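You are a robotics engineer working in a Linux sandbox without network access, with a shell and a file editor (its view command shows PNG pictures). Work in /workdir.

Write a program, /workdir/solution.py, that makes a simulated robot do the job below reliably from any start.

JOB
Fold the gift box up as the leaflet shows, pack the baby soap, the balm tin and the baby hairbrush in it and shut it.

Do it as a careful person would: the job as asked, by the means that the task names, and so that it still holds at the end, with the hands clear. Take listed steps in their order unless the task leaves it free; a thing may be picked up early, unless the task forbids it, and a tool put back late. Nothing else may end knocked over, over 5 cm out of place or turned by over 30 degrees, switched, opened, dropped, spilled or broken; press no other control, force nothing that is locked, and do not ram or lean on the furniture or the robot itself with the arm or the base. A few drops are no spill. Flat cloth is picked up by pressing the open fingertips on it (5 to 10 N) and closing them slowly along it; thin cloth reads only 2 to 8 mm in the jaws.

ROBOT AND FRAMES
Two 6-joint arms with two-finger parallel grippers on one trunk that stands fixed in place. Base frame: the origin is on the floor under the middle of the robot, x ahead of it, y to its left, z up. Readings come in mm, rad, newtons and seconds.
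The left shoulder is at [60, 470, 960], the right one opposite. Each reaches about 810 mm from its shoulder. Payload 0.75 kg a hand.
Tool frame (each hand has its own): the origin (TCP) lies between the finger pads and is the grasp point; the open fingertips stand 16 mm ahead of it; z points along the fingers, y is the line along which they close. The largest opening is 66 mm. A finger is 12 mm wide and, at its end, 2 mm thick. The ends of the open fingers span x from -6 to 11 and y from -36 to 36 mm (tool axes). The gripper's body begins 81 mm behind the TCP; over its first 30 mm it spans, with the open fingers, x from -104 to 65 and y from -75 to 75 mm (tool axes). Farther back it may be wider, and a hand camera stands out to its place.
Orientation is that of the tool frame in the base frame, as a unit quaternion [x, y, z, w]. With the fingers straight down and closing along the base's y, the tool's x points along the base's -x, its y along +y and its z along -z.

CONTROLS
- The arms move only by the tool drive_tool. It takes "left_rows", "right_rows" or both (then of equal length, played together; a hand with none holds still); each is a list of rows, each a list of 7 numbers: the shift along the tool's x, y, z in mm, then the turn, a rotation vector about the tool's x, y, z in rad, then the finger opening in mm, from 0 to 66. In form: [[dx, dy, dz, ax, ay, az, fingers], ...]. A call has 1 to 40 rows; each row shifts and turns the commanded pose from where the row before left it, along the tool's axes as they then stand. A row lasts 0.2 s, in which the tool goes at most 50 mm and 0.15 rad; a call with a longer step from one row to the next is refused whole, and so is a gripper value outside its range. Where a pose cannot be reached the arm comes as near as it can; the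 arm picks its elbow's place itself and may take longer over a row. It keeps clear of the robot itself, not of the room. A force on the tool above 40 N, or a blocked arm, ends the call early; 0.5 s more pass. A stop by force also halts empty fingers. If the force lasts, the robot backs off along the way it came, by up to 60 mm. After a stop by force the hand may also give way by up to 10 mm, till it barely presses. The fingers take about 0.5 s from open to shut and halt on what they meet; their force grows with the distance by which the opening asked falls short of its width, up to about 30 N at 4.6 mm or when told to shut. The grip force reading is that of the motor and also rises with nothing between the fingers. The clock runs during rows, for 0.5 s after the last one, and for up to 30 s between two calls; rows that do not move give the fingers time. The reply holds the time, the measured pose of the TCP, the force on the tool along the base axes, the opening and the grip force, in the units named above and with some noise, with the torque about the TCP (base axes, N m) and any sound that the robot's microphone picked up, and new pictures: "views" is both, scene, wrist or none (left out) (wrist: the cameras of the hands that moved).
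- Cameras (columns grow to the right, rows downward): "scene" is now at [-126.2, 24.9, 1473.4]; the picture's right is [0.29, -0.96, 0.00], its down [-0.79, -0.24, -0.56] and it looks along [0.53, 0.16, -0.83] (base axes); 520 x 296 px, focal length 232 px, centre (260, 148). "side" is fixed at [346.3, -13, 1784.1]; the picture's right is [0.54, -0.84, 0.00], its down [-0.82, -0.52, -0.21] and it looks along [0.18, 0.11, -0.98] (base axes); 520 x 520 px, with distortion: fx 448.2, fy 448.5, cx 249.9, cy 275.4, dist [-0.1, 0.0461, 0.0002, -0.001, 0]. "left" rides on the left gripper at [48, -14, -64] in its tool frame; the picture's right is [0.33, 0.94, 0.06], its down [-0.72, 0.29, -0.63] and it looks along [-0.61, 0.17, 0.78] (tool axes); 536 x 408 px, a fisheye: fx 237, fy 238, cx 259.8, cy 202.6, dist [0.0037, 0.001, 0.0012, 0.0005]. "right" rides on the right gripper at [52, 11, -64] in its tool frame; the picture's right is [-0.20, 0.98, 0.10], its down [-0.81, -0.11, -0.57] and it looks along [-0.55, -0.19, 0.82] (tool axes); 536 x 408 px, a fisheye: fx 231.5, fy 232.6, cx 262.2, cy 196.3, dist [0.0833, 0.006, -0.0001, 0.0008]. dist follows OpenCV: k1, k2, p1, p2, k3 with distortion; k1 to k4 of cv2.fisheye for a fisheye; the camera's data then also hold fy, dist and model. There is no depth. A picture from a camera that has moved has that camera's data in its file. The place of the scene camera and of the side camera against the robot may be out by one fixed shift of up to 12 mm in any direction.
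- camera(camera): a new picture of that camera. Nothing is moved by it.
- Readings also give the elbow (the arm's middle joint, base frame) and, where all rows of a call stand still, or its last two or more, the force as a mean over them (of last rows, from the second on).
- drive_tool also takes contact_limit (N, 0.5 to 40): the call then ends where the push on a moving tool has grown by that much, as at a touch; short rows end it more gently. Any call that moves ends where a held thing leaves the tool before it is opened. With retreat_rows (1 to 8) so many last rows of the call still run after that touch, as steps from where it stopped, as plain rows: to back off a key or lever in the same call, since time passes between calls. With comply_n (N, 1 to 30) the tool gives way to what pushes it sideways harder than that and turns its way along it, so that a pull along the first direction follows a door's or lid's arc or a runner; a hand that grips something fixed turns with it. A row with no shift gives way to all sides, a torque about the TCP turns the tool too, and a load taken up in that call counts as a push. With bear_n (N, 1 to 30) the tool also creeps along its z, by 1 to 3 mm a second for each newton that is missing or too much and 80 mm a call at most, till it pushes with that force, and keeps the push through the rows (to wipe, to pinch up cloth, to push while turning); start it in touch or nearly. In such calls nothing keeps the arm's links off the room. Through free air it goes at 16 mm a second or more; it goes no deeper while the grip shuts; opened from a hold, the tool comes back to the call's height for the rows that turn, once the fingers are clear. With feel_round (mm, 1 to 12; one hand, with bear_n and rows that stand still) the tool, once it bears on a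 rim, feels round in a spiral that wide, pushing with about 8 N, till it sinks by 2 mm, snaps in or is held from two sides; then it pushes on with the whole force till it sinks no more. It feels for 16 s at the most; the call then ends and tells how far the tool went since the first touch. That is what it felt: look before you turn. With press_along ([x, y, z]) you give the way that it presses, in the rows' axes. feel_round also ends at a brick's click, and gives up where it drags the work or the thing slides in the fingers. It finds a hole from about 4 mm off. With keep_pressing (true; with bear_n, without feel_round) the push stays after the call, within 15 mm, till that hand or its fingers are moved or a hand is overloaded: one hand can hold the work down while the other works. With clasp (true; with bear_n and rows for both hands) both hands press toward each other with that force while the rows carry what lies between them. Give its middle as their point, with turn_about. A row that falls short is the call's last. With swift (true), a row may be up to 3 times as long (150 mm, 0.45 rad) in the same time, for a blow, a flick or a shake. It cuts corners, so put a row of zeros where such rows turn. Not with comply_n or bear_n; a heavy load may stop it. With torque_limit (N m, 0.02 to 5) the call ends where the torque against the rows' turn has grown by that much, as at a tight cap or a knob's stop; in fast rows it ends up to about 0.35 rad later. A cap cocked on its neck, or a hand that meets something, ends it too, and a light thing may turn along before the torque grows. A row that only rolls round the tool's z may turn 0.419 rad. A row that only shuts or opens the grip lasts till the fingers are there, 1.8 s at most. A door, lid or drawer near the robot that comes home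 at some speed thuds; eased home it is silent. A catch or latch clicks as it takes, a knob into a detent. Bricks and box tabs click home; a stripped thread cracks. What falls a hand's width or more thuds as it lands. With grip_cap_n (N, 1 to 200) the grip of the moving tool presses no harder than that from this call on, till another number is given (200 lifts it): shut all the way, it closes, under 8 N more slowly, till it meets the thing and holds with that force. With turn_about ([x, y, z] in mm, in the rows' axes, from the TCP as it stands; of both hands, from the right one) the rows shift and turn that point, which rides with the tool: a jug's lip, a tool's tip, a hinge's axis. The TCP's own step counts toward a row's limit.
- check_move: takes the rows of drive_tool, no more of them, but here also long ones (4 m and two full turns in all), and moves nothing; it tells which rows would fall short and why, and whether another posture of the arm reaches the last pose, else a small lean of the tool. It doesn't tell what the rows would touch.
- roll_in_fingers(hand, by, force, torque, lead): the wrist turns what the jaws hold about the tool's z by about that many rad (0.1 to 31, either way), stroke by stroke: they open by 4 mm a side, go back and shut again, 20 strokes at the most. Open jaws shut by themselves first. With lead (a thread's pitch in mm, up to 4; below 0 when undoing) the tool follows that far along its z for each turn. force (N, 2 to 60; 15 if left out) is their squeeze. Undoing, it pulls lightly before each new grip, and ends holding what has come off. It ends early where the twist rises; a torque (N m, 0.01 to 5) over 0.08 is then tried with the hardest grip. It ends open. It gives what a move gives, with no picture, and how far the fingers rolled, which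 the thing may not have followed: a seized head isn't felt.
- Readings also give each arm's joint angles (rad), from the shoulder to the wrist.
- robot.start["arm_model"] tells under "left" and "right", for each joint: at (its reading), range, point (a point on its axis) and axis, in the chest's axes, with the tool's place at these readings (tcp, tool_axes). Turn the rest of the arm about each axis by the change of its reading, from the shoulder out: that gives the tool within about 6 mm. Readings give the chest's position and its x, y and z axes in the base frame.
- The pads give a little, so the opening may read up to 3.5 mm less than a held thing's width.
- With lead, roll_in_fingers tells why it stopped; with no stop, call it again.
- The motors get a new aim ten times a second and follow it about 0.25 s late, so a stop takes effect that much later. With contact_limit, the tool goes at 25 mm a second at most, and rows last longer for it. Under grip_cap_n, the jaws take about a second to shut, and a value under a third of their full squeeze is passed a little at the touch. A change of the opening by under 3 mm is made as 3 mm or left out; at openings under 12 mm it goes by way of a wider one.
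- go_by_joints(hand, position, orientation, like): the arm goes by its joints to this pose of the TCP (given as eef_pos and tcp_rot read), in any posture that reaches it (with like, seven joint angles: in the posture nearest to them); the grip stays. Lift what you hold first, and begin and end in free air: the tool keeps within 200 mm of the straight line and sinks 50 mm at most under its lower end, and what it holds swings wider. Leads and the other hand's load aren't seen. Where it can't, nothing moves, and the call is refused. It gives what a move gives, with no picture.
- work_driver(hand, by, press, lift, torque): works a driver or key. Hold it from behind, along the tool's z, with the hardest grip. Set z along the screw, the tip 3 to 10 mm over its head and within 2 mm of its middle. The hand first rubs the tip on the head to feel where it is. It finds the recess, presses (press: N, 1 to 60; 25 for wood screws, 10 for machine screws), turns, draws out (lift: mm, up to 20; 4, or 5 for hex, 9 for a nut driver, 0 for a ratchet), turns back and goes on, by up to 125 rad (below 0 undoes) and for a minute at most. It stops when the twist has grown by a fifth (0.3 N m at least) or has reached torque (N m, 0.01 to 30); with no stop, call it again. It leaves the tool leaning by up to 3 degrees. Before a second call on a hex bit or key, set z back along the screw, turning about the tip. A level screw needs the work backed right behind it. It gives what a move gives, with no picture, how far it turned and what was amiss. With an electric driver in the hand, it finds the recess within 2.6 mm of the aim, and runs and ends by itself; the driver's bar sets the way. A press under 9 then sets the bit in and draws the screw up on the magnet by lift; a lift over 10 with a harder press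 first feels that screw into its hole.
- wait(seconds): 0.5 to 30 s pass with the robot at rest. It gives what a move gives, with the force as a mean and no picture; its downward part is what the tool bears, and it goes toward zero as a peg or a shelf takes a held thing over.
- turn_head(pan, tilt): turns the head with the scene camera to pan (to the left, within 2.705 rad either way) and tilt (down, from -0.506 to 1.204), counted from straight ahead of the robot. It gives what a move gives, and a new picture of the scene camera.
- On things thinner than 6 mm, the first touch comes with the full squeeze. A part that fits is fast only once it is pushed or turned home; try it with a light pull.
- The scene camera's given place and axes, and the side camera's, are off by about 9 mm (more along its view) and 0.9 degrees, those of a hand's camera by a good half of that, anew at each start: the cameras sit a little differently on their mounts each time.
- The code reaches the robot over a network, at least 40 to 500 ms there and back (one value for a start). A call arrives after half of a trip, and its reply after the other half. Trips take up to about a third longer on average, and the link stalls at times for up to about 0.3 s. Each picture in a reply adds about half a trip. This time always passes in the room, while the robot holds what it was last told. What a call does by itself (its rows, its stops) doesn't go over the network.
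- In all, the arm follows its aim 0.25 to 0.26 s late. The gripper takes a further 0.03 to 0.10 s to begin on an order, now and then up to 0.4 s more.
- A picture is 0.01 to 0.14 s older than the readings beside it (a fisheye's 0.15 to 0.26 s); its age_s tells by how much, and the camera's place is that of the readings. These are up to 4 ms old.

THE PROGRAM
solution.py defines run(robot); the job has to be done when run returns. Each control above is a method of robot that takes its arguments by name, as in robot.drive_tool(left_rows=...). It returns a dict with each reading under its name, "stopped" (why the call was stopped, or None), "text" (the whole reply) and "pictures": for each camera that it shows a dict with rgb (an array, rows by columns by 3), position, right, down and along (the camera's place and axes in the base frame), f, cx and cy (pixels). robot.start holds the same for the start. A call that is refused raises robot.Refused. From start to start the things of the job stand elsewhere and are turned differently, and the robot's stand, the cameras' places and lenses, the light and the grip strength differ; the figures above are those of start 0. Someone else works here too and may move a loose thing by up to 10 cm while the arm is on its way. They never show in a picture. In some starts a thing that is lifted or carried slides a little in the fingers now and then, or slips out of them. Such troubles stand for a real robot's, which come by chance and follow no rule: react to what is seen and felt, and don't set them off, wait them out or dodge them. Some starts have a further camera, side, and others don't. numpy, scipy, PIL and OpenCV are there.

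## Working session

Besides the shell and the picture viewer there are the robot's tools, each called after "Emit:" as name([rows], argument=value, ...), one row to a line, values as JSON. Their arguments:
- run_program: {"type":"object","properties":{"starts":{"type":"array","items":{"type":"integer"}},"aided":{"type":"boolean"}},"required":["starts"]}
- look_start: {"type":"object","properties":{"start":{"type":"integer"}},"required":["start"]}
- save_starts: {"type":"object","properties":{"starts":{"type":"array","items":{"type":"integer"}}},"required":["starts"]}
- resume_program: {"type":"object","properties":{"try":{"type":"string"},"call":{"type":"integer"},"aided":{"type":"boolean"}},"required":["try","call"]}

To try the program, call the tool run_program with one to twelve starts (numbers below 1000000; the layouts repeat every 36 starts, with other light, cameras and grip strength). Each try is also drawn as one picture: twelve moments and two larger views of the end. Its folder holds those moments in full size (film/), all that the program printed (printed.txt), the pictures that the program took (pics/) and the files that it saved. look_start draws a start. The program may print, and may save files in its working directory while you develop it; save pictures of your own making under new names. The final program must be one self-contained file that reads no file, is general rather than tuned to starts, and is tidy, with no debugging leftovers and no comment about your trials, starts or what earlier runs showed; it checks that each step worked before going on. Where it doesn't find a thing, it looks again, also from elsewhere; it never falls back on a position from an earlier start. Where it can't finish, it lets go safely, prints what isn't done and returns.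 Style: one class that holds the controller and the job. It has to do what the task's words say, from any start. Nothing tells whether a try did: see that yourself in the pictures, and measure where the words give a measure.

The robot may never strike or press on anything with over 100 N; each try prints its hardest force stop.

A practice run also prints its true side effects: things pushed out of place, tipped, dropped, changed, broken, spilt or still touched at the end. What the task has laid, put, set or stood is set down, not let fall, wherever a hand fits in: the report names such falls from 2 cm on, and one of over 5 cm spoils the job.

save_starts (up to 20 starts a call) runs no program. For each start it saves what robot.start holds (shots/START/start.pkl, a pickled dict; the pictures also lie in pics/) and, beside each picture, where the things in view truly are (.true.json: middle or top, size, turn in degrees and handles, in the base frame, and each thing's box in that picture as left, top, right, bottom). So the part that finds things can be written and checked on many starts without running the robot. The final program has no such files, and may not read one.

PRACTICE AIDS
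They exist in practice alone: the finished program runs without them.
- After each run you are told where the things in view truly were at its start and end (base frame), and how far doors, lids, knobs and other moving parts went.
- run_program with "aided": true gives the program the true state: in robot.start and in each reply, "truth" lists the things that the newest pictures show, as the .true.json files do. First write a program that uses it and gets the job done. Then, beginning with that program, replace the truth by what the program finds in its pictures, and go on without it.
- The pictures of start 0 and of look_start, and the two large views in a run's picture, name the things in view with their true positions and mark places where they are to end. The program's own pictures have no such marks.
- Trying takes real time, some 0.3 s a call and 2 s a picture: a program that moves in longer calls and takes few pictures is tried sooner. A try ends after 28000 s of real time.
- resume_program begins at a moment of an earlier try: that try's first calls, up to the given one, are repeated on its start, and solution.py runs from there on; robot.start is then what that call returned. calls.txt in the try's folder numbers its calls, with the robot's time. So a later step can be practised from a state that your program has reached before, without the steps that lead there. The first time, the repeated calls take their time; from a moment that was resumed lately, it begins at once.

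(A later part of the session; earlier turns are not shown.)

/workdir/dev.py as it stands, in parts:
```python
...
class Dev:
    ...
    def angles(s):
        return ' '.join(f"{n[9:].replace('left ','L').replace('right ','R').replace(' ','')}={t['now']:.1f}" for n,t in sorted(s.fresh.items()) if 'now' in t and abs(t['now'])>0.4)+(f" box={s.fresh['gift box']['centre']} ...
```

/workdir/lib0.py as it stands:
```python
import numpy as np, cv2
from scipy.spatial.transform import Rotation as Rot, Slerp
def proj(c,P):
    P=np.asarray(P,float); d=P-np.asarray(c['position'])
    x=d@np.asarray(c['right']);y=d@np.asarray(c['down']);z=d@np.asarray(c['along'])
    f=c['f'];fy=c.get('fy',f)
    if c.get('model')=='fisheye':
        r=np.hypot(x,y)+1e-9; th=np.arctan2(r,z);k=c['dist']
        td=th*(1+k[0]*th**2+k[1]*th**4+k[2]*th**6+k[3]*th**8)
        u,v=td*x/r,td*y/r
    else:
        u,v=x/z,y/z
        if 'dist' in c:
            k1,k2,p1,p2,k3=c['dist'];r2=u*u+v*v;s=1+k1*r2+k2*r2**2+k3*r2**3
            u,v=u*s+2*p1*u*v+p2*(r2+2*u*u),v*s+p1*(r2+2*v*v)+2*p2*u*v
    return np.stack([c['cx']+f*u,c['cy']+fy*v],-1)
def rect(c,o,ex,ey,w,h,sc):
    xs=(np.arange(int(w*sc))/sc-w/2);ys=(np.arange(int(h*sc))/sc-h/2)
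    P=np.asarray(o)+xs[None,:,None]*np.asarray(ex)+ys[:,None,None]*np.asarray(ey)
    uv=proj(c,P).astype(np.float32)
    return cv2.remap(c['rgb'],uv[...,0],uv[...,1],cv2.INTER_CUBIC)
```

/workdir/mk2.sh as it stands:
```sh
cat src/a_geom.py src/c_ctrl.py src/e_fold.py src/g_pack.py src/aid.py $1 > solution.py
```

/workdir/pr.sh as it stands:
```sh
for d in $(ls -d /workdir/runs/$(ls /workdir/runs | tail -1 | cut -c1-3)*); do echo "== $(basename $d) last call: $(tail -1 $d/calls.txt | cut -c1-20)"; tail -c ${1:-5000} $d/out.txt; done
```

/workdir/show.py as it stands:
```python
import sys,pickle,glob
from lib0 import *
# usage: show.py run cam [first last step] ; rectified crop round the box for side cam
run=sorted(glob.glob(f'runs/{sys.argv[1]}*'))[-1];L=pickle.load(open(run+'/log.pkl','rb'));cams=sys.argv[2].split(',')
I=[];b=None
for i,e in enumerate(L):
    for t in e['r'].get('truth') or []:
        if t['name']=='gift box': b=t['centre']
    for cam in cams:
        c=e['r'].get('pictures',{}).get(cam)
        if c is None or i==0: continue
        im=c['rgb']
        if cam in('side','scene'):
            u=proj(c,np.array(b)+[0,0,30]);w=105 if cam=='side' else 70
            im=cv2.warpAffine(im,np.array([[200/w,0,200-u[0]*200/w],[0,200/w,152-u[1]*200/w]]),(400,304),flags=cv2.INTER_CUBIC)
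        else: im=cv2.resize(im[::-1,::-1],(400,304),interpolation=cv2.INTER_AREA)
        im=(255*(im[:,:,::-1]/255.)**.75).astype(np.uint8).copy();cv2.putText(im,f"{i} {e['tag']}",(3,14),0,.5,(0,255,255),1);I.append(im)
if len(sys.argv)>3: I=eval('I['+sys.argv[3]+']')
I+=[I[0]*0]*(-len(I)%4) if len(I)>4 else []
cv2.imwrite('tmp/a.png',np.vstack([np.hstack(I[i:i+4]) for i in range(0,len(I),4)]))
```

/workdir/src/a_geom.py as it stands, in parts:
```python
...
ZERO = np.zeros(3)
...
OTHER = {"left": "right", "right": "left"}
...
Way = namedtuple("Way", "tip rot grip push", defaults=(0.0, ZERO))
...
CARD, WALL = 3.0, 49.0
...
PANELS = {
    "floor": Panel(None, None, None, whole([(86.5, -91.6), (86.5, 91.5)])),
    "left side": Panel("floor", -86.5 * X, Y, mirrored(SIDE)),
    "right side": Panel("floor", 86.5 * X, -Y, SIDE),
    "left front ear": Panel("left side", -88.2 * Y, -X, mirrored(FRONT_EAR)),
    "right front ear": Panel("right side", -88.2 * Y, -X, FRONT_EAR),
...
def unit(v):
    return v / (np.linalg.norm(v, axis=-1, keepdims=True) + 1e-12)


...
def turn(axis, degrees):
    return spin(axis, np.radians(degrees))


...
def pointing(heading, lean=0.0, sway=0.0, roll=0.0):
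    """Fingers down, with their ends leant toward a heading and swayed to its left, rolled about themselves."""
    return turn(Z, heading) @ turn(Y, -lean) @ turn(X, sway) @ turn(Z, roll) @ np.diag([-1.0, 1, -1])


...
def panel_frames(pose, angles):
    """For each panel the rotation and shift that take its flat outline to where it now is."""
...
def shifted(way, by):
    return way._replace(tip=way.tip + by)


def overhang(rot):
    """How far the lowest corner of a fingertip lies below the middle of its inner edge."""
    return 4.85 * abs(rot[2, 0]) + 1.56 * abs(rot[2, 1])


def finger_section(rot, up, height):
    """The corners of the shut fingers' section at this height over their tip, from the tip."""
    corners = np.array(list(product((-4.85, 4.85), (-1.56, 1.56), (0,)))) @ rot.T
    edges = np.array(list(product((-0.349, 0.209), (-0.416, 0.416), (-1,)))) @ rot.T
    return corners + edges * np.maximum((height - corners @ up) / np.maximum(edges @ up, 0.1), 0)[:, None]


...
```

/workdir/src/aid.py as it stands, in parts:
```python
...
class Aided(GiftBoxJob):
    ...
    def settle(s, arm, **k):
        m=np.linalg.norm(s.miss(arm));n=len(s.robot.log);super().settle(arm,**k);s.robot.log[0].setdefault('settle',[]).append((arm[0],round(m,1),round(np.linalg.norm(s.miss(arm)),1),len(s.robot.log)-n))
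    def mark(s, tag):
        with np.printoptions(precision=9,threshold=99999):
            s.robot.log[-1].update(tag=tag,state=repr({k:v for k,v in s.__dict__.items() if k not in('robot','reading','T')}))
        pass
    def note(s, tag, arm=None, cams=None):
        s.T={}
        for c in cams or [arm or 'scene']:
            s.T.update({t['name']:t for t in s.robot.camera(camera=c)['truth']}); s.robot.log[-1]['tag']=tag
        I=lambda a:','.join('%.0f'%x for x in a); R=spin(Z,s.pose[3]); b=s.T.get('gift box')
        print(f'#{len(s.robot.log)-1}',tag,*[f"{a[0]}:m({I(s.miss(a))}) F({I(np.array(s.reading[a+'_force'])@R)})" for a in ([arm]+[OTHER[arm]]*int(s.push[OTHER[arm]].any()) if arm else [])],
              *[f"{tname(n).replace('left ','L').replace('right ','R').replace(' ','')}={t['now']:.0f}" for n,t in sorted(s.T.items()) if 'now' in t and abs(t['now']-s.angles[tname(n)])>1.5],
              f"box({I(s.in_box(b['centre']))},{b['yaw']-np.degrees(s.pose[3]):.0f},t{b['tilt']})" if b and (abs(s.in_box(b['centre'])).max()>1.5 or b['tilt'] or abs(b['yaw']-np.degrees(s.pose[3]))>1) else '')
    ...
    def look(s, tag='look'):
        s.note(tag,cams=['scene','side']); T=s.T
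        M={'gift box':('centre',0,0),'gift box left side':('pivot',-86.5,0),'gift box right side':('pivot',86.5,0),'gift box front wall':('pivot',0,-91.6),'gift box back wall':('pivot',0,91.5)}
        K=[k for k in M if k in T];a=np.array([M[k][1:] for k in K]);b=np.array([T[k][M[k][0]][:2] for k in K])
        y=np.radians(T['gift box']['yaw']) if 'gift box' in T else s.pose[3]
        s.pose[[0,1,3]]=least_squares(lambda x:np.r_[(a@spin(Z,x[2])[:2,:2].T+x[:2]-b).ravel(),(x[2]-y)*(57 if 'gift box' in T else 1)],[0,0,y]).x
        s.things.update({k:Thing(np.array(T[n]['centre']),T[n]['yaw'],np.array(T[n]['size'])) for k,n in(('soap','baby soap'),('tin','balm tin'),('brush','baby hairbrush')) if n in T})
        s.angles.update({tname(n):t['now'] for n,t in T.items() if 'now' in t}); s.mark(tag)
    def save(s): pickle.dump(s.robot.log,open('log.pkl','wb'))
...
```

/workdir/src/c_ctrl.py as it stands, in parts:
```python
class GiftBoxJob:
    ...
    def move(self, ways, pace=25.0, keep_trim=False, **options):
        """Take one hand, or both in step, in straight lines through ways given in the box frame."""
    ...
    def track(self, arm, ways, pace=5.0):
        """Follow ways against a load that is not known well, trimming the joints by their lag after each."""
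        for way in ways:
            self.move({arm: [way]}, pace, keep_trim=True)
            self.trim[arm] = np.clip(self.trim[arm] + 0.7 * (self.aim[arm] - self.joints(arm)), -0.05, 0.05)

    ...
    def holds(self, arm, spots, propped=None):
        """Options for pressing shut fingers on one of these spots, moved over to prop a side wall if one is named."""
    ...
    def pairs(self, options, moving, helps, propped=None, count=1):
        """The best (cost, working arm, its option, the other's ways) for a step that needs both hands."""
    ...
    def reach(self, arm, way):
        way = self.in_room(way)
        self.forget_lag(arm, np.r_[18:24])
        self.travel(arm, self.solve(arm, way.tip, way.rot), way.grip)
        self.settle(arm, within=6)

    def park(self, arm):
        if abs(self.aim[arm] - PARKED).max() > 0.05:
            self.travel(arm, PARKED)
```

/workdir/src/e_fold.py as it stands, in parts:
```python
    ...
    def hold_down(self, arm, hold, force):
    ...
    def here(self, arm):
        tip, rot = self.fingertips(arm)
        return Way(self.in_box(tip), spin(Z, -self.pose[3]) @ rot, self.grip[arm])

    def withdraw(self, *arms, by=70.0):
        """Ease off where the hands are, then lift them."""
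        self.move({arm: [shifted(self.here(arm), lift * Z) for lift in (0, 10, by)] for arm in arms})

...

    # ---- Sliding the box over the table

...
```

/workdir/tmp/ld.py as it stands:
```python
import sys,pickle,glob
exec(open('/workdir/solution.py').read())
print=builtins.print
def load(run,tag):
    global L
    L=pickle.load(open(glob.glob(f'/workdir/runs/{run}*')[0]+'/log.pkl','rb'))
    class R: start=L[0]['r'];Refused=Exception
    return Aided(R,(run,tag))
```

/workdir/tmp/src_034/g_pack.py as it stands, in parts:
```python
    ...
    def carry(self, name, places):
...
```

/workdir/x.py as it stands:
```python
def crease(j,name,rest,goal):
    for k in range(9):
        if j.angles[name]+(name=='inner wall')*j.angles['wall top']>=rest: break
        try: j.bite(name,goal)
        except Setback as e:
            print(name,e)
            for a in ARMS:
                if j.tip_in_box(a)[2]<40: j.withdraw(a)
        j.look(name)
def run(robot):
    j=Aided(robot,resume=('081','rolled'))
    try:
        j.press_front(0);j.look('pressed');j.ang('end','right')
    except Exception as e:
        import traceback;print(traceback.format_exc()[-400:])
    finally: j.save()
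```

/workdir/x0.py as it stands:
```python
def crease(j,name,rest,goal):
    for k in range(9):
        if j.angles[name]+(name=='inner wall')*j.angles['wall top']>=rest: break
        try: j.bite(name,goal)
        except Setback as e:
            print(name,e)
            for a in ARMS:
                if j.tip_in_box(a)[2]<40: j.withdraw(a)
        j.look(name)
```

```bash
cd /workdir
python3 - <<'E'
s=open('src/e_fold.py').read()
a=s.index("    # ---- Sliding the box")
s=s[:a]+'''    # ---- The lid

    def crest_holds(self, arm):
        """Options for holding the box by its front wall's crest, leaning out of the lid's way."""
        options = []
        for cost, ways, _ in self.holds(arm, [(x, -88) for x in (-40, 0, 40)]):
            if ways[0].rot[1, 2] > 0.3 + 0.25 * abs(ways[0].rot[1, 0]):
                options.append((cost + abs(ways[0].tip[0]) / 80, [shifted(way, WALL * Z) for way in ways], None))
        return options

    def plan_lift(self):
        options, hinge = [], PANELS["back wall"].hinge
        for name, lean, sway, roll in product(("left wing", "right wing"), (10, 20, 30), (-12, 0, 12), (0, 180)):
            rot, shift = panel_frames(np.zeros(4), {name: self.angles[name]})[name]
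            tip = shift + rot @ (106 * unit(PANELS[name].hinge) + 215 * Y)
            ways = [Way(hinge + turn(X, a) @ (tip - hinge), pointing(90, lean * a / 45, sway, roll))
                    for a in np.linspace(self.angles["back wall"], 45, 6)]
            grasp = ways[0]._replace(grip=36.0)
            options.append(((lean / 25) ** 2 + (sway / 10) ** 2, [shifted(grasp, 60 * Z), grasp, *ways[2::3]], ways))
        return self.pairs(options, ["back wall"], self.crest_holds)[0]

    def lift_lid(self):
        """Pinch a wing lightly, so that it can pivot, and take the lid off the table."""
        _, arm, (_, (above, grasp, *_), ways), hold = self.plan_lift()
        self.park(arm)
        self.hold_down(OTHER[arm], hold, 10)
        self.reach(arm, above)
        self.settle(arm, within=2.5)
        self.move({arm: [grasp]}, pace=15)
        self.move({arm: ways[:1] * 6}, grip_cap_n=9)
        self.move({arm: [way._replace(push=1.5 * Z) for way in ways[1:]]}, pace=8)
        self.note("lifted", arm, [arm, "side"])
        self.move({arm: ways[-2:-4:-1]}, pace=12)
        self.move({arm: [ways[-3]._replace(grip=30.0)] * 3}, grip_cap_n=200)
        self.withdraw(arm)
        self.withdraw(OTHER[arm])

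    def behind_lid(self, rot, x, back, lid):
        """The way that has shut fingers against the lid's far edge or its outer face."""
        axes, shift = panel_frames(np.zeros(4), {"back wall": back, "lid": lid})["lid"]
        edge, inward = shift + axes @ [x, 315.9, 0], axes[:, 2]
        tip = edge - np.interp(back + lid, (90, 160), (25, 80)) * axes[:, 1]
        if back + lid < 90:
            tip = edge - 25 * Z - finger_section(rot, Z, 25)[:, 1].min() * Y
        depth = ((tip - edge + finger_section(rot, Z, -9)) @ inward).max() + CARD / 2
        return Way(tip - max(depth, 0) * inward, rot, 0.0, 1.2 * inward)

    def plan_swing(self, goal):
        back, lid = self.angles["back wall"], self.angles["lid"]
        path = [(a, lid) for a in np.linspace(back, 90, 7)] + [(90, a) for a in np.linspace(lid, goal, 8)[1:]]
        options = []
        for x, lean, sway, roll in product((-35, 0, 35), (32, 42), (-30, -15, 0, 15, 30), (0, 180, 90, -90)):
            ways = [self.behind_lid(pointing(-90, np.interp(sum(at), (60, 120), (lean, 25)), sway, roll), x, *at) for at in path]
            start = Way(ways[0].tip + 22 * Y, ways[0].rot)
            ways = [shifted(start, 70 * Z), start, *ways]
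            options.append(((sway / 22) ** 2 + (x / 50) ** 2 + (lean < 40) + (abs(roll) == 90), ways[-1::-3], ways))
        return self.pairs(options, ["back wall"], self.crest_holds)[0]

    def swing_lid(self, goal):
        cost, arm, (_, _, ways), hold = self.plan_swing(goal)
        print(cost, arm, ways[0].tip, ways[0].rot[:, 2], hold[1].tip, hold[1].rot[:, 2])
        self.park(arm)
        self.hold_down(OTHER[arm], hold, 10)
        self.reach(arm, ways[0])
        self.move({arm: ways[1:2]})
        for way in ways[2:]:
            self.move({arm: [way]}, pace=10)
            self.note("swing", arm, [OTHER[arm], "side"])
        return arm, ways

'''+s[a:]
open('src/e_fold.py','w').write(s)
E
cat x0.py - > x.py <<'E'
def run(robot):
    j=Aided(robot,resume=('082','pressed'))
    try:
        crease(j,'flap',97,172);j.look('flap done')
        for n in ('left wing','right wing'): crease(j,n,55,125)
        j.look('wings half')
        for n in ('left wing','right wing'): crease(j,n,90,170)
        j.look('wings')
        j.lift_lid();j.look('lifted')
        arm,ways=j.swing_lid(25)
        j.move({arm:[w._replace(push=ZERO) for w in ways[-2:2:-1]]},pace=20)
        j.withdraw(arm);j.withdraw(OTHER[arm]);j.look('raised')
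    except Exception as e:
        import traceback;print(traceback.format_exc()[-400:])
    finally: j.save()
E
sh mk2.sh x.py
cat > tmp/t.py <<'E'
exec(open('/workdir/tmp/ld.py').read())
j=load('079','wings');j.angles.update({'front wall':90,'wall top':90,'inner wall':90})
r=j.plan_lift();print(r[0],r[1],r[2][1][1],r[3][1])
j.angles['back wall']=19
r=j.plan_swing(25);print(r[0],r[1],np.array([w.tip for w in r[2][2]]),r[3][1])
j.angles['back wall']=50;j.angles['lid']=10
r=j.plan_swing(80);print(r[0],r[1],np.array([w.tip for w in r[2][2]]),r[3][1])
E
cd tmp; OMP_NUM_THREADS=1 python3 t.py
```

```text
2.278810387131095 left Way(tip=array([-79.74, 215.  ,  23.89]), rot=array([[-0., -1.,  0.],
       [-1.,  0.,  0.],
       [ 0.,  0., -1.]]), grip=36.0, push=array([0., 0., 0.])) Way(tip=array([  0.  , -88.  ,  53.06]), rot=array([[-0.66, -0.74,  0.15],
       [-0.6 ,  0.63,  0.49],
       [-0.45,  0.23, -0.86]]), grip=0.0, push=array([0., 0., 0.]))
2.118810387131095 left [[  0.   316.62 118.06]
 [  0.   316.62  48.06]
 [  0.   294.62  48.06]
 [  0.   275.13  90.01]
 [  0.   247.45 127.08]
 [  0.   212.75 157.69]
 [  0.   176.71 179.1 ]
 [  0.   138.   193.18]
 [  0.    97.04 199.4 ]
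 [  0.    87.72 196.64]
 [  0.    78.74 193.32]
 [  0.    70.16 189.46]
 [  0.    62.01 185.11]
 [  0.    54.3  180.29]
 [  0.    47.07 175.04]
 [  0.    40.34 169.42]] Way(tip=array([  0.  , -88.  ,  53.06]), rot=array([[-0.66, -0.74,  0.15],
       [-0.6 ,  0.63,  0.49],
       [-0.45,  0.23, -0.86]]), grip=0.0, push=array([0., 0., 0.]))
2.1194040336612128 left [[  0.   225.02 233.64]
 [  0.   225.02 163.64]
 [  0.   203.02 163.64]
 [  0.   183.18 175.55]
 [  0.   162.1  185.2 ]
 [  0.   140.01 192.46]
 [  0.   117.17 197.23]
 [  0.    94.02 196.52]
 [  0.    71.85 190.28]
 [  0.    49.9  177.19]
 [  0.    31.79 160.98]
 [  0.    17.75 142.42]
 [  0.     8.15 122.53]
 [  0.     3.04 102.29]
 [  0.     2.51  83.44]
 [  0.    -1.97  68.28]] Way(tip=array([  0.  , -88.  ,  53.06]), rot=array([[-0.66, -0.74,  0.15],
       [-0.6 ,  0.63,  0.49],
       [-0.45,  0.23, -0.86]]), grip=0.0, push=array([0., 0., 0.]))
```

Emit:
resume_program(try="082_start32", call=554, aided=true)

```text
start 32: the program ran to its end; ended at 1574 s after 262 calls; force stops 1, the hardest at 44 N; side effects: gift box front is still touched; gift box roll is still touched; picture: runs/083_start32/film.png
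truly, at the start (base frame, mm): gift box middle [457.0, 95.0, 740.0], turned 14.0 degrees; baby soap middle [346.0, -157.0, 750.0], turned 79.0 degrees; gift box inside top [457.0, 97.0, 741.0], turned 14.0 degrees; balm tin middle [319.0, -75.0, 748.0], turned 162.0 degrees; baby hairbrush middle [639.0, -236.0, 748.0], turned 158.0 degrees; gift box left side middle [349.0, 68.0, 740.0], turned to 0.0 degrees (shut 90.0, open 0.0); gift box left back ear middle [322.0, 181.0, 740.0], turned to 0.0 degrees (shut 90.0, open 0.0); gift box left front ear middle [378.0, -46.0, 740.0], turned to -0.0 degrees (shut 90.0, open 0.0); gift box inner wall middle [498.0, -72.0, 740.0], turned to 0.0 degrees (shut 90.0, open 0.0); gift box back wall middle [429.0, 208.0, 740.0], turned to -0.0 degrees (shut 90.0, open 0.0); gift box front wall middle [485.0, -18.0, 740.0], turned to -0.0 degrees (shut 90.0, open 0.0); gift box wall top middle [492.0, -45.0, 740.0], turned to -0.0 degrees (shut 90.0, open 0.0); gift box right side middle [565.0, 122.0, 740.0], turned to 0.0 degrees (shut 90.0, open 0.0); gift box left lid wing middle [304.0, 294.0, 740.0], turned to 0.0 degrees (shut 90.0, open 0.0); gift box lid middle [402.0, 315.0, 740.0], turned to 0.0 degrees (shut 90.0, open 0.0); gift box right back ear middle [537.0, 234.0, 740.0], turned to 0.0 degrees (shut 90.0, open 0.0)
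truly, at the end (base frame, mm): gift box middle [410.0, 29.0, 740.0], turned 5.0 degrees; baby soap middle [379.0, -303.0, 750.0], turned 14.0 degrees; gift box inside top [410.0, 31.0, 741.0], turned 5.0 degrees; balm tin middle [487.0, -310.0, 748.0], turned 103.0 degrees; baby hairbrush middle [639.0, -236.0, 748.0], turned 158.0 degrees; gift box wall top middle [418.0, -59.0, 789.0], turned to 90.3 degrees (shut 90.0, open 0.0); gift box lid flap middle [382.0, 336.0, 772.0], turned to 99.8 degrees (shut 90.0, open 0.0); gift box front wall middle [419.0, -63.0, 764.0], turned to 89.4 degrees (shut 90.0, open 0.0); gift box inner wall middle [418.0, -55.0, 764.0], turned to 88.8 degrees (shut 90.0, open 0.0); gift box lid middle [389.0, 255.0, 748.0], turned to -2.1 degrees (shut 90.0, open 0.0); gift box right lid wing middle [469.0, 265.0, 767.0], turned to 96.2 degrees (shut 90.0, open 0.0); gift box left side middle [324.0, 21.0, 764.0], turned to 89.3 degrees (shut 90.0, open 0.0); gift box right side middle [496.0, 37.0, 764.0], turned to 91.5 degrees (shut 90.0, open 0.0); gift box left lid wing middle [307.0, 250.0, 767.0], turned to 89.4 degrees (shut 90.0, open 0.0); gift box right back ear middle [460.0, 123.0, 763.0], turned to 87.4 degrees (shut 90.0, open 0.0); gift box left back ear middle [343.0, 115.0, 764.0], turned to 82.4 degrees (shut 90.0, open 0.0)
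truly, parts that move: gift box left side turns from 90 (shut) to 0 (open) degrees: 0 at the start, 0 to 91.5 on the way, 89.3 at the end; gift box left back ear turns from 90 (shut) to 0 (open) degrees: 0 at the start, 0 to 83.5 on the way, 82.4 at the end; gift box left front ear turns from 90 (shut) to 0 (open) degrees: -0 at the start, -0 to 90 on the way, 89.6 at the end; gift box inner wall turns from 90 (shut) to 0 (open) degrees: 0 at the start, 0 to 101.2 on the way, 88.8 at the end; gift box back wall turns from 90 (shut) to 0 (open) degrees: -0 at the start, -0.1 to 28.4 on the way, 5 at the end; gift box front wall turns from 90 (shut) to 0 (open) degrees: -0 at the start, -0 to 90.5 on the way, 89.4 at the end; gift box wall top turns from 90 (shut) to 0 (open) degrees: -0 at the start, -0 to 90.5 on the way, 90.3 at the end; gift box right side turns from 90 (shut) to 0 (open) degrees: 0 at the start, 0 to 91.5 on the way, 91.5 at the end
```

```bash
cd /workdir && sh pr.sh | grep -v ' t[0-9]* w'
```

```text
== 083_start32 last call: 816 1573.7 s drive_t
#18 flap flap=22 box(-0,-2,0,0,t0)
#34 flap flap=36 
#50 flap flap=68 
#65 flap flap=96 box(0,-2,0,0,t0)
#80 flap flap=100 
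#82 flap done 
#98 left wing Lwing=23 box(2,-1,0,0,t0)
#114 left wing Lwing=34 box(3,-1,0,-1,t0)
#129 left wing Lwing=52 box(1,-2,0,-3,t0)
#145 left wing Lwing=76 
#160 right wing Rwing=19 box(-4,0,0,1,t0)
#173 right wing Rwing=31 box(-3,1,0,2,t0)
#186 right wing Rwing=37 box(-4,-3,0,2,t0)
#200 right wing Rwing=71 box(-4,1,0,1,t0)
#202 wings half 
#217 left wing Lwing=96 box(3,-2,0,-1,t0)
#234 right wing Rwing=96 box(-4,1,0,1,t0)
#236 wings 
#250 lifted l:m(3,3,3) F(-2,6,-1) r:m(0,-4,-3) F(0,-2,9) backwall=28 Lwing=92 Lside=89 lid=11 box(3,-0,7,-1,t5)
#256 lifted backwall=5 Lwing=89 Lside=89 lid=-2 box(2,3,0,-1,t0)
2.168685633678559 left [  0.   332.    57.45] [ 0.   -0.67 -0.74] [  0.   -88.    53.06] [ 0.14  0.49 -0.86]
~~~~~~^^^^^^^^^^^^^^^^^^
  File "solution.py", line 928, in drive
    super().drive(steps, **o)
    ~~~~~~~~~~~~~^^^^^^^^^^^^
  File "solution.py", line 331, in drive
    raise Setback(stop or "a pose was out of reach")
<run_path>.Setback: stopped in row 5 (left hand): the force on the tool passed its limit at 44 N (the readings are from after the stop); the commanded pose is now the measured one
```

```bash
cd /workdir
python3 - <<'E'
s=open('src/e_fold.py').read()
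s=s.replace('''*ways[2::3]], ways))
        return self.pairs(options, ["back wall"], self.crest_holds)[0]''','''*ways[2::3]], ways))
        return self.pairs(options, ["back wall"], lambda arm: self.holds(arm, list(product((-30, 0, 30), (-35, -10)))))[0]''')
s=s.replace('''        self.hold_down(OTHER[arm], hold, 10)
        self.reach(arm, ways[0])
        self.move({arm: ways[1:2]})
        for way''','''        down = self.hold_down(OTHER[arm], hold, 14)
        self.move({OTHER[arm]: [down._replace(push=down.push + 3 * Y)]})
        self.reach(arm, ways[0])
        self.move({arm: ways[1:2]})
        for way''')
open('src/e_fold.py','w').write(s)
E
cat x0.py - > x.py <<'E'
def run(robot):
    j=Aided(robot,resume=('083','wings'))
    try:
        j.lift_lid();j.look('lifted')
        assert j.angles['back wall']>12
        arm,ways=j.swing_lid(25)
        j.move({arm:[w._replace(push=ZERO) for w in ways[-2:3:-1]]},pace=20)
        j.withdraw(arm);j.withdraw(OTHER[arm]);j.look('raised')
    except Exception as e:
        import traceback;print(traceback.format_exc()[-400:])
    finally: j.save()
E
sh mk2.sh x.py
```

```text
(no output)
```

Emit:
resume_program(try="083_start32", call=790, aided=true)

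```text
start 32: the program ran to its end; ended at 1555 s after 17 calls; force stops 0; side effects: none; picture: runs/084_start32/film.png
truly, at the start (base frame, mm): gift box middle [457.0, 95.0, 740.0], turned 14.0 degrees; baby soap middle [346.0, -157.0, 750.0], turned 79.0 degrees; gift box inside top [457.0, 97.0, 741.0], turned 14.0 degrees; balm tin middle [319.0, -75.0, 748.0], turned 162.0 degrees; baby hairbrush middle [639.0, -236.0, 748.0], turned 158.0 degrees; gift box left side middle [349.0, 68.0, 740.0], turned to 0.0 degrees (shut 90.0, open 0.0); gift box left back ear middle [322.0, 181.0, 740.0], turned to 0.0 degrees (shut 90.0, open 0.0); gift box left front ear middle [378.0, -46.0, 740.0], turned to -0.0 degrees (shut 90.0, open 0.0); gift box inner wall middle [498.0, -72.0, 740.0], turned to 0.0 degrees (shut 90.0, open 0.0); gift box back wall middle [429.0, 208.0, 740.0], turned to -0.0 degrees (shut 90.0, open 0.0); gift box front wall middle [485.0, -18.0, 740.0], turned to -0.0 degrees (shut 90.0, open 0.0); gift box wall top middle [492.0, -45.0, 740.0], turned to -0.0 degrees (shut 90.0, open 0.0); gift box right side middle [565.0, 122.0, 740.0], turned to 0.0 degrees (shut 90.0, open 0.0); gift box left lid wing middle [304.0, 294.0, 740.0], turned to 0.0 degrees (shut 90.0, open 0.0); gift box lid middle [402.0, 315.0, 740.0], turned to 0.0 degrees (shut 90.0, open 0.0); gift box right back ear middle [537.0, 234.0, 740.0], turned to 0.0 degrees (shut 90.0, open 0.0)
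truly, at the end (base frame, mm): gift box middle [407.0, 27.0, 740.0], turned 5.0 degrees; baby soap middle [379.0, -303.0, 750.0], turned 14.0 degrees; gift box inside top [407.0, 28.0, 741.0], turned 5.0 degrees; balm tin middle [487.0, -310.0, 748.0], turned 103.0 degrees; baby hairbrush middle [639.0, -236.0, 748.0], turned 158.0 degrees; gift box right side middle [493.0, 33.0, 764.0], turned to 91.4 degrees (shut 90.0, open 0.0); gift box wall top middle [414.0, -62.0, 789.0], turned to 90.4 degrees (shut 90.0, open 0.0); gift box inner wall middle [414.0, -58.0, 764.0], turned to 88.8 degrees (shut 90.0, open 0.0); gift box front wall middle [414.0, -65.0, 764.0], turned to 89.4 degrees (shut 90.0, open 0.0); gift box right back ear middle [458.0, 120.0, 763.0], turned to 87.7 degrees (shut 90.0, open 0.0); gift box left side middle [321.0, 20.0, 764.0], turned to 89.2 degrees (shut 90.0, open 0.0); gift box left lid wing middle [307.0, 247.0, 776.0], turned to 89.7 degrees (shut 90.0, open 0.0); gift box left back ear middle [340.0, 113.0, 764.0], turned to 82.4 degrees (shut 90.0, open 0.0); gift box back wall middle [398.0, 142.0, 743.0], turned to 8.8 degrees (shut 90.0, open 0.0); gift box lid middle [389.0, 252.0, 756.0], turned to -2.6 degrees (shut 90.0, open 0.0); gift box lid flap middle [383.0, 332.0, 785.0], turned to 99.9 degrees (shut 90.0, open 0.0)
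truly, parts that move: gift box left side turns from 90 (shut) to 0 (open) degrees: 0 at the start, 0 to 91.5 on the way, 89.2 at the end; gift box left back ear turns from 90 (shut) to 0 (open) degrees: 0 at the start, 0 to 85.6 on the way, 82.4 at the end; gift box left front ear turns from 90 (shut) to 0 (open) degrees: -0 at the start, -0 to -0 on the way, -0 at the end; gift box inner wall turns from 90 (shut) to 0 (open) degrees: 0 at the start, 0 to 88.8 on the way, 88.8 at the end; gift box back wall turns from 90 (shut) to 0 (open) degrees: -0 at the start, -0.1 to 42.7 on the way, 8.8 at the end; gift box front wall turns from 90 (shut) to 0 (open) degrees: -0 at the start, -0 to 89.4 on the way, 89.4 at the end; gift box wall top turns from 90 (shut) to 0 (open) degrees: -0 at the start, -0 to 90.5 on the way, 90.4 at the end; gift box right side turns from 90 (shut) to 0 (open) degrees: 0 at the start, 0 to 91.5 on the way, 91.4 at the end
```

```bash
cd /workdir && sh pr.sh
```

```text
== 084_start32 last call: 807 1554.5 s camera
#11 lifted l:m(1,-0,1) F(-1,2,-5) r:m(0,-2,0) F(-1,-1,12) backwall=43 Lbackear=86 Lwing=90 Lside=89 box(1,-0,1,-1,t1)
#17 lifted backwall=9 Lwing=90 Lside=89 lid=-3 
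Traceback (most recent call last):
  File "solution.py", line 972, in run
    assert j.angles['back wall']>12
           ^^^^^^^^^^^^^^^^^^^^^^^^
AssertionError
```

```bash
cd /workdir
python3 - <<'E'
s=open('src/e_fold.py').read()
s=s.replace('''            tip = edge - 25 * Z - finger_section(rot, Z, 25)[:, 1].min() * Y
''','''            below = min(25, edge[2] - overhang(rot) - 2)
            tip = edge - below * Z - finger_section(rot, Z, below)[:, 1].min() * Y
''')
s=s.replace('''ways[-1::-3], ways))
        return self.pairs(options, ["back wall"], self.crest_holds)[0]''','''ways[-1::-3], ways))
        return self.pairs(options, ["back wall"], self.crest_holds if goal > 20 else self.floor_holds)[0]

    def floor_holds(self, arm):
        return [h for h in self.holds(arm, list(product((-30, 0, 30), (-40, -20)))) if h[1][0].rot[1, 2] > 0.25]''')
s=s.replace('''lambda arm: self.holds(arm, list(product((-30, 0, 30), (-35, -10)))))[0]''','self.floor_holds)[0]')
s=s.replace("[(90, a) for a in np.linspace(lid, goal, 8)[1:]]","[(90, a) for a in np.linspace(lid, goal, int(goal / 9) + 2)[1:]]")
open('src/e_fold.py','w').write(s)
E
cat x0.py - > x.py <<'E'
def run(robot):
    j=Aided(robot,resume=('084','lifted'))
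    try:
        arm,ways=j.swing_lid(8)
        j.move({arm:[w._replace(push=ZERO) for w in ways[-2:3:-1]]},pace=20)
        j.withdraw(arm);j.withdraw(OTHER[arm]);j.look('raised')
        arm,ways=j.swing_lid(82)
        j.withdraw(OTHER[arm]);j.mark('entered')
        for a in (86,90):
            w=j.behind_lid(ways[-1].rot,0,90,a);j.move({arm:[w]},pace=5);j.note('down',arm,[OTHER[arm],'side'])
        for f in (4,10,18):
            j.move({arm:[w._replace(push=-f*Z)]},pace=5);j.note('press',arm,[OTHER[arm],'side'])
        j.withdraw(arm);j.look('shut')
    except Exception as e:
        import traceback;print(traceback.format_exc()[-400:])
    finally: j.save()
E
sh mk2.sh x.py
```

```text
(no output)
```

Emit:
resume_program(try="084_start32", call=807, aided=true)

```text
start 32: the program ran to its end; ended at 1708 s after 113 calls; force stops 0; side effects: gift box lid is still touched; picture: runs/085_start32/film.png
truly, at the start (base frame, mm): gift box middle [457.0, 95.0, 740.0], turned 14.0 degrees; baby soap middle [346.0, -157.0, 750.0], turned 79.0 degrees; gift box inside top [457.0, 97.0, 741.0], turned 14.0 degrees; balm tin middle [319.0, -75.0, 748.0], turned 162.0 degrees; baby hairbrush middle [639.0, -236.0, 748.0], turned 158.0 degrees; gift box left side middle [349.0, 68.0, 740.0], turned to 0.0 degrees (shut 90.0, open 0.0); gift box left back ear middle [322.0, 181.0, 740.0], turned to 0.0 degrees (shut 90.0, open 0.0); gift box left front ear middle [378.0, -46.0, 740.0], turned to -0.0 degrees (shut 90.0, open 0.0); gift box inner wall middle [498.0, -72.0, 740.0], turned to 0.0 degrees (shut 90.0, open 0.0); gift box back wall middle [429.0, 208.0, 740.0], turned to -0.0 degrees (shut 90.0, open 0.0); gift box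 front wall middle [485.0, -18.0, 740.0], turned to -0.0 degrees (shut 90.0, open 0.0); gift box wall top middle [492.0, -45.0, 740.0], turned to -0.0 degrees (shut 90.0, open 0.0); gift box right side middle [565.0, 122.0, 740.0], turned to 0.0 degrees (shut 90.0, open 0.0); gift box left lid wing middle [304.0, 294.0, 740.0], turned to 0.0 degrees (shut 90.0, open 0.0); gift box lid middle [402.0, 315.0, 740.0], turned to 0.0 degrees (shut 90.0, open 0.0); gift box right back ear middle [537.0, 234.0, 740.0], turned to 0.0 degrees (shut 90.0, open 0.0)
truly, at the end (base frame, mm): gift box middle [412.0, 24.0, 740.0], turned 4.0 degrees; baby soap middle [379.0, -303.0, 750.0], turned 14.0 degrees; gift box inside top [412.0, 26.0, 741.0], turned 4.0 degrees; balm tin middle [487.0, -310.0, 748.0], turned 103.0 degrees; baby hairbrush middle [639.0, -236.0, 748.0], turned 158.0 degrees; gift box lid flap middle [416.0, -32.0, 863.0], turned to 99.8 degrees (shut 90.0, open 0.0); gift box lid middle [410.0, 49.0, 835.0], turned to 64.4 degrees (shut 90.0, open 0.0); gift box wall top middle [418.0, -64.0, 789.0], turned to 90.3 degrees (shut 90.0, open 0.0); gift box right lid wing middle [491.0, 41.0, 821.0], turned to 96.1 degrees (shut 90.0, open 0.0); gift box left lid wing middle [329.0, 30.0, 821.0], turned to 89.7 degrees (shut 90.0, open 0.0); gift box inner wall middle [418.0, -60.0, 764.0], turned to 88.9 degrees (shut 90.0, open 0.0); gift box front wall middle [419.0, -68.0, 764.0], turned to 89.4 degrees (shut 90.0, open 0.0); gift box left front ear middle [361.0, -68.0, 764.0], turned to 89.6 degrees (shut 90.0, open 0.0); gift box right front ear middle [475.0, -60.0, 763.0], turned to 89.6 degrees (shut 90.0, open 0.0); gift box right side middle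 [498.0, 30.0, 764.0], turned to 91.4 degrees (shut 90.0, open 0.0); gift box left side middle [325.0, 18.0, 764.0], turned to 89.5 degrees (shut 90.0, open 0.0)
truly, parts that move: gift box left side turns from 90 (shut) to 0 (open) degrees: 0 at the start, 0 to 91.5 on the way, 89.5 at the end; gift box left back ear turns from 90 (shut) to 0 (open) degrees: 0 at the start, 0 to 85.6 on the way, 84.7 at the end; gift box left front ear turns from 90 (shut) to 0 (open) degrees: -0 at the start, -0 to 89.6 on the way, 89.6 at the end; gift box inner wall turns from 90 (shut) to 0 (open) degrees: 0 at the start, 0 to 88.9 on the way, 88.9 at the end; gift box back wall turns from 90 (shut) to 0 (open) degrees: -0 at the start, -0 to 90.5 on the way, 89.7 at the end; gift box front wall turns from 90 (shut) to 0 (open) degrees: -0 at the start, -0 to 90.5 on the way, 89.4 at the end; gift box wall top turns from 90 (shut) to 0 (open) degrees: -0 at the start, -0 to 90.4 on the way, 90.3 at the end; gift box right side turns from 90 (shut) to 0 (open) degrees: 0 at the start, 0 to 91.5 on the way, 91.4 at the end
```

```bash
cd /workdir && sh pr.sh; python3 show.py 085 side -12:
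```

```text
== 085_start32 last call: 920 1707.9 s camera
4.686502993239902 left [  0.   332.37  75.25] [ 0.   -0.67 -0.74] [ 30.   -20.     3.25] [-0.02  0.36 -0.93]
#10 swing l:m(0,1,-2) F(-3,3,1) r:m(-1,-0,-1) F(-1,-3,11) 
#13 swing l:m(2,4,2) F(1,2,-2) r:m(-1,-0,-1) F(-1,-5,11) lid=1 
#16 swing l:m(3,2,1) F(-0,3,0) r:m(-1,-0,-1) F(-1,-3,12) lid=8 
#19 swing l:m(1,-1,1) F(-1,0,-2) r:m(-1,-0,-1) F(-0,-2,13) lid=10 
#22 swing l:m(-0,-1,1) F(1,1,-2) r:m(-1,-0,-1) F(-0,-3,13) lid=11 
#25 swing l:m(1,-1,-0) F(-2,2,0) r:m(-1,-0,-1) F(0,-3,12) lid=11 
#28 swing l:m(1,-2,-1) F(-2,3,0) r:m(-1,-0,-1) F(-1,-3,12) lid=11 Rbackear=89 
#31 swing l:m(2,-2,-1) F(-3,3,0) r:m(-1,-0,-1) F(-1,-2,13) lid=10 Rbackear=90 
#36 raised lid=-0 box(2,2,0,-1,t0)
2.179412256389052 left [  0.   326.34  78.42] [ 0.   -0.67 -0.74] [  0.   -88.    53.06] [ 0.13  0.49 -0.86]
#46 swing l:m(0,-2,-1) F(-3,0,1) r:m(-2,-1,-3) F(1,-2,11) 
#49 swing l:m(1,-2,3) F(2,1,-2) r:m(-2,-1,-3) F(1,-2,10) backwall=35 
#52 swing l:m(3,-2,3) F(0,-1,-1) r:m(-2,-1,-3) F(0,-3,11) backwall=38 
#55 swing l:m(3,-2,3) F(1,1,-1) r:m(-2,-1,-3) F(1,-2,10) backwall=50 
#58 swing l:m(2,-3,2) F(-0,-0,-2) r:m(-2,-1,-3) F(1,-3,10) backwall=63 lid=2 
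#61 swing l:m(3,-3,0) F(-2,2,-1) r:m(-2,-1,-3) F(2,-1,10) backwall=75 lid=4 
#64 swing l:m(1,-4,-0) F(-2,3,0) r:m(-2,-1,-3) F(2,-4,10) backwall=87 lid=6 
#67 swing l:m(2,-4,1) F(-2,3,-1) r:m(-2,-0,-3) F(2,-2,9) backwall=90 lid=10 
#70 swing l:m(3,-3,-0) F(-2,3,-0) r:m(-2,-0,-3) F(2,-3,10) backwall=90 lid=18 
#73 swing l:m(3,-4,1) F(-2,4,2) r:m(-2,-0,-3) F(0,-3,10) backwall=90 lid=26 
#76 swing l:m(2,-5,0) F(-2,3,1) r:m(-2,-0,-3) F(1,-2,11) backwall=90 lid=35 
#79 swing l:m(2,-4,1) F(-3,2,2) r:m(-2,-0,-3) F(1,-2,11) backwall=90 lid=43 
#82 swing l:m(2,-6,1) F(-2,2,2) r:m(-2,-0,-3) F(1,-1,10) backwall=90 lid=51 
#85 swing l:m(2,-5,1) F(-2,2,2) r:m(-2,-0,-3) F(2,-1,10) backwall=90 lid=59 
#88 swing l:m(2,-5,2) F(0,-1,2) r:m(-2,-0,-3) F(1,-2,10) backwall=90 lid=66 
#91 swing l:m(2,-4,1) F(1,-1,2) r:m(-2,-0,-3) F(1,-3,10) backwall=90 lid=75 
#94 swing l:m(1,-4,-1) F(-2,2,1) r:m(-2,-0,-3) F(1,-1,9) backwall=90 lid=84 
#98 down l:m(2,-4,0) F(-2,1,2) backwall=90 lid=87 Rbackear=90 
#101 down l:m(3,-4,-0) F(-1,1,2) backwall=90 lid=91 
#104 press l:m(3,-4,-2) F(0,0,2) backwall=90 lid=92 
#107 press l:m(3,-4,-2) F(1,-2,8) backwall=90 lid=92 
#110 press l:m(3,-4,-2) F(1,-2,12) backwall=90 lid=93 Rbackear=90 
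#113 shut lid=64 box(3,-6,0,-0,t0)
```

View /workdir/tmp/a.png

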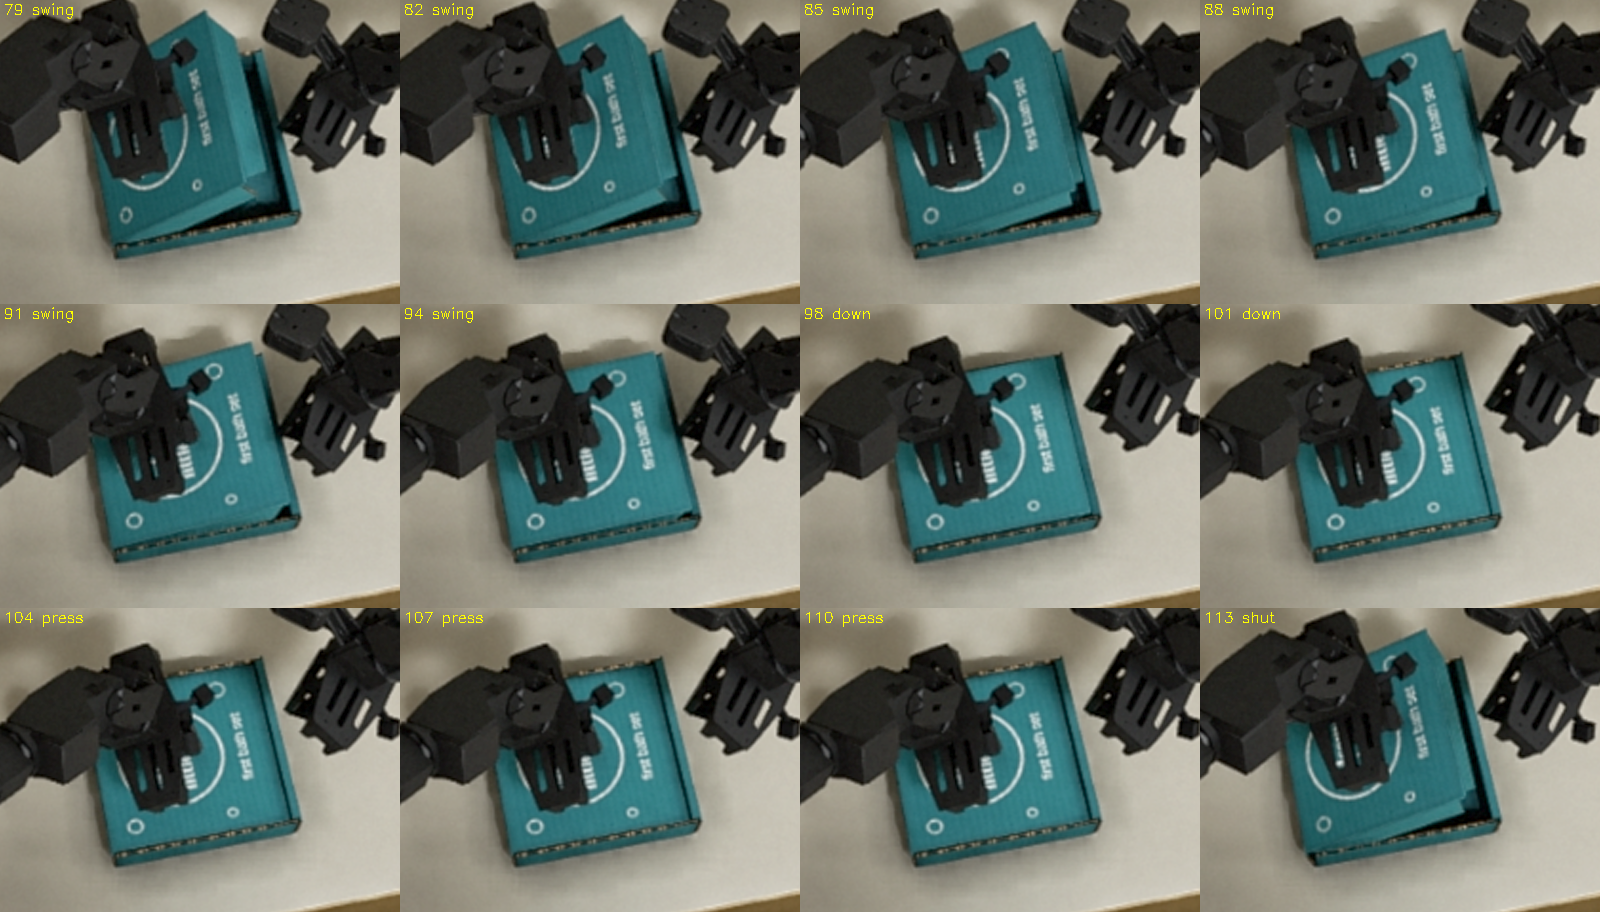

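```bash
cd /workdir
python3 - <<'E'
s=open('src/e_fold.py').read()
s=s.replace("np.interp(back + lid, (90, 160), (25, 80))","np.interp(back + lid, (90, 140, 160), (25, 117, 114))")
a=s.index("    # ---- Sliding the box")
s=s[:a]+'''    def tucks(self, arm):
        """Options for taking the flap's edge on a finger in over the front wall's crest."""
        rot, shift = panel_frames(np.zeros(4), {**self.angles, "back wall": 90, "lid": 70})["flap"]
        edge, options = shift + rot @ (356 * Y), []
        for sway, (roll, lean) in product((-30, -15, 0, 15, 30), ((0, 22), (180, 22), (90, 27), (-90, 27))):
            rot = turn(X, lean) @ pointing(90, 0, sway, roll)
            face = finger_section(rot, Z, 14)[:, 1].max()
            start, end = edge - [0, face + 9, 14], np.array([0, -77 - face, WALL + 5 + overhang(rot)])
            ways = [Way(start + [0, -45, 25], rot), Way(end, rot, 0.0, 4 * Y), Way(start, rot), Way(start + 9 * Y, rot, 0.0, 2 * Y)]
            options.append(((sway / 22) ** 2 + (abs(roll) == 90), ways, None))
        return options

    def plan_shut(self):
        back, lid = self.angles["back wall"], self.angles["lid"]
        path = [(a, lid) for a in np.linspace(back, 90, 5)] + [(90, a) for a in (*np.linspace(lid, 70, 8)[1:], 84, 91)]
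        options = []
        for sway, roll in product((-30, -15, 0, 15, 30), (90, -90)):
            ways = []
            for at in path:
                tilt = turn(X, -np.interp(sum(at), (60, 120), (38, 28)))
                way = self.behind_lid(tilt @ pointing(-90, 0, sway, roll), 0, *at)
                ways.append(shifted(way, 33 * tilt @ Y)._replace(grip=66.0))
            start = shifted(ways[0], 22 * Y)._replace(push=ZERO)
            ways = [shifted(start, 70 * Z), start, *ways]
            options.append(((sway / 22) ** 2, ways[-1::-2], ways))
        return self.pairs(options, ["back wall"], self.tucks)[0]

    def shut_lid(self):
        cost, arm, (_, _, ways), (ready, tucked, *approach) = self.plan_shut()
        other = OTHER[arm]
        print(cost, arm, ways[0].tip, ways[0].rot[:, 2], tucked.tip, tucked.rot[:, 2])
        self.park(arm)
        self.reach(other, ready)
        self.reach(arm, ways[0])
        self.move({arm: ways[1:2]})
        for way in ways[2:-2]:
            self.move({arm: [way]}, pace=10)
            self.note("swing", arm, [other, "side", "scene"])
        self.track(arm, ways[-3:-2] * 2)
        self.note("held", arm, [other, "side", "scene"])
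        self.move({other: approach[:1]})
        self.settle(other, within=2)
        self.move({other: [approach[1], tucked]}, pace=4)
        self.note("tucked", other, [other, "side", "scene"])
        self.move({arm: [ways[-2]._replace(push=-10 * Z)]}, pace=3)
        self.note("entered", arm, [other, "side", "scene"])
        self.move({other: [Way(tucked.tip + [0, -20, 8], tucked.rot), ready]})
        self.move({arm: [ways[-1]._replace(push=-16 * Z)]}, pace=3)
        self.note("pressed", arm, [other, "side", "scene"])
        self.move({arm: [shifted(self.here(arm), [0, 10, 10])]})
        self.withdraw(arm)

'''+s[a:]
open('src/e_fold.py','w').write(s)
E
cat x0.py - > x.py <<'E'
def run(robot):
    j=Aided(robot,resume=('082','pressed'))
    try:
        for n in ('left wing','right wing'): crease(j,n,93,172)
        crease(j,'flap',42,100)
        j.look('wings')
        j.lift_lid();j.look('lifted')
        arm,ways=j.swing_lid(15)
        j.move({arm:[w._replace(push=ZERO) for w in ways[-2:3:-1]]},pace=20)
        j.withdraw(arm);j.withdraw(OTHER[arm]);j.park('left');j.park('right');j.look('raised')
        for n,p in (('brush',[(0,42,5,90),(0,42,5,-90)]),('tin',[(0,-30,40,h) for h in range(0,360,30)]),('soap',[(0,-30,-35,0),(0,-30,-35,180)])):
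            j.carry(n,p);j.look(n)
        j.park('left');j.park('right');j.look('packed')
    except Exception as e:
        import traceback;print(traceback.format_exc()[-400:])
    finally: j.save()
E
sh mk2.sh x.py
```

```text
(no output)
```

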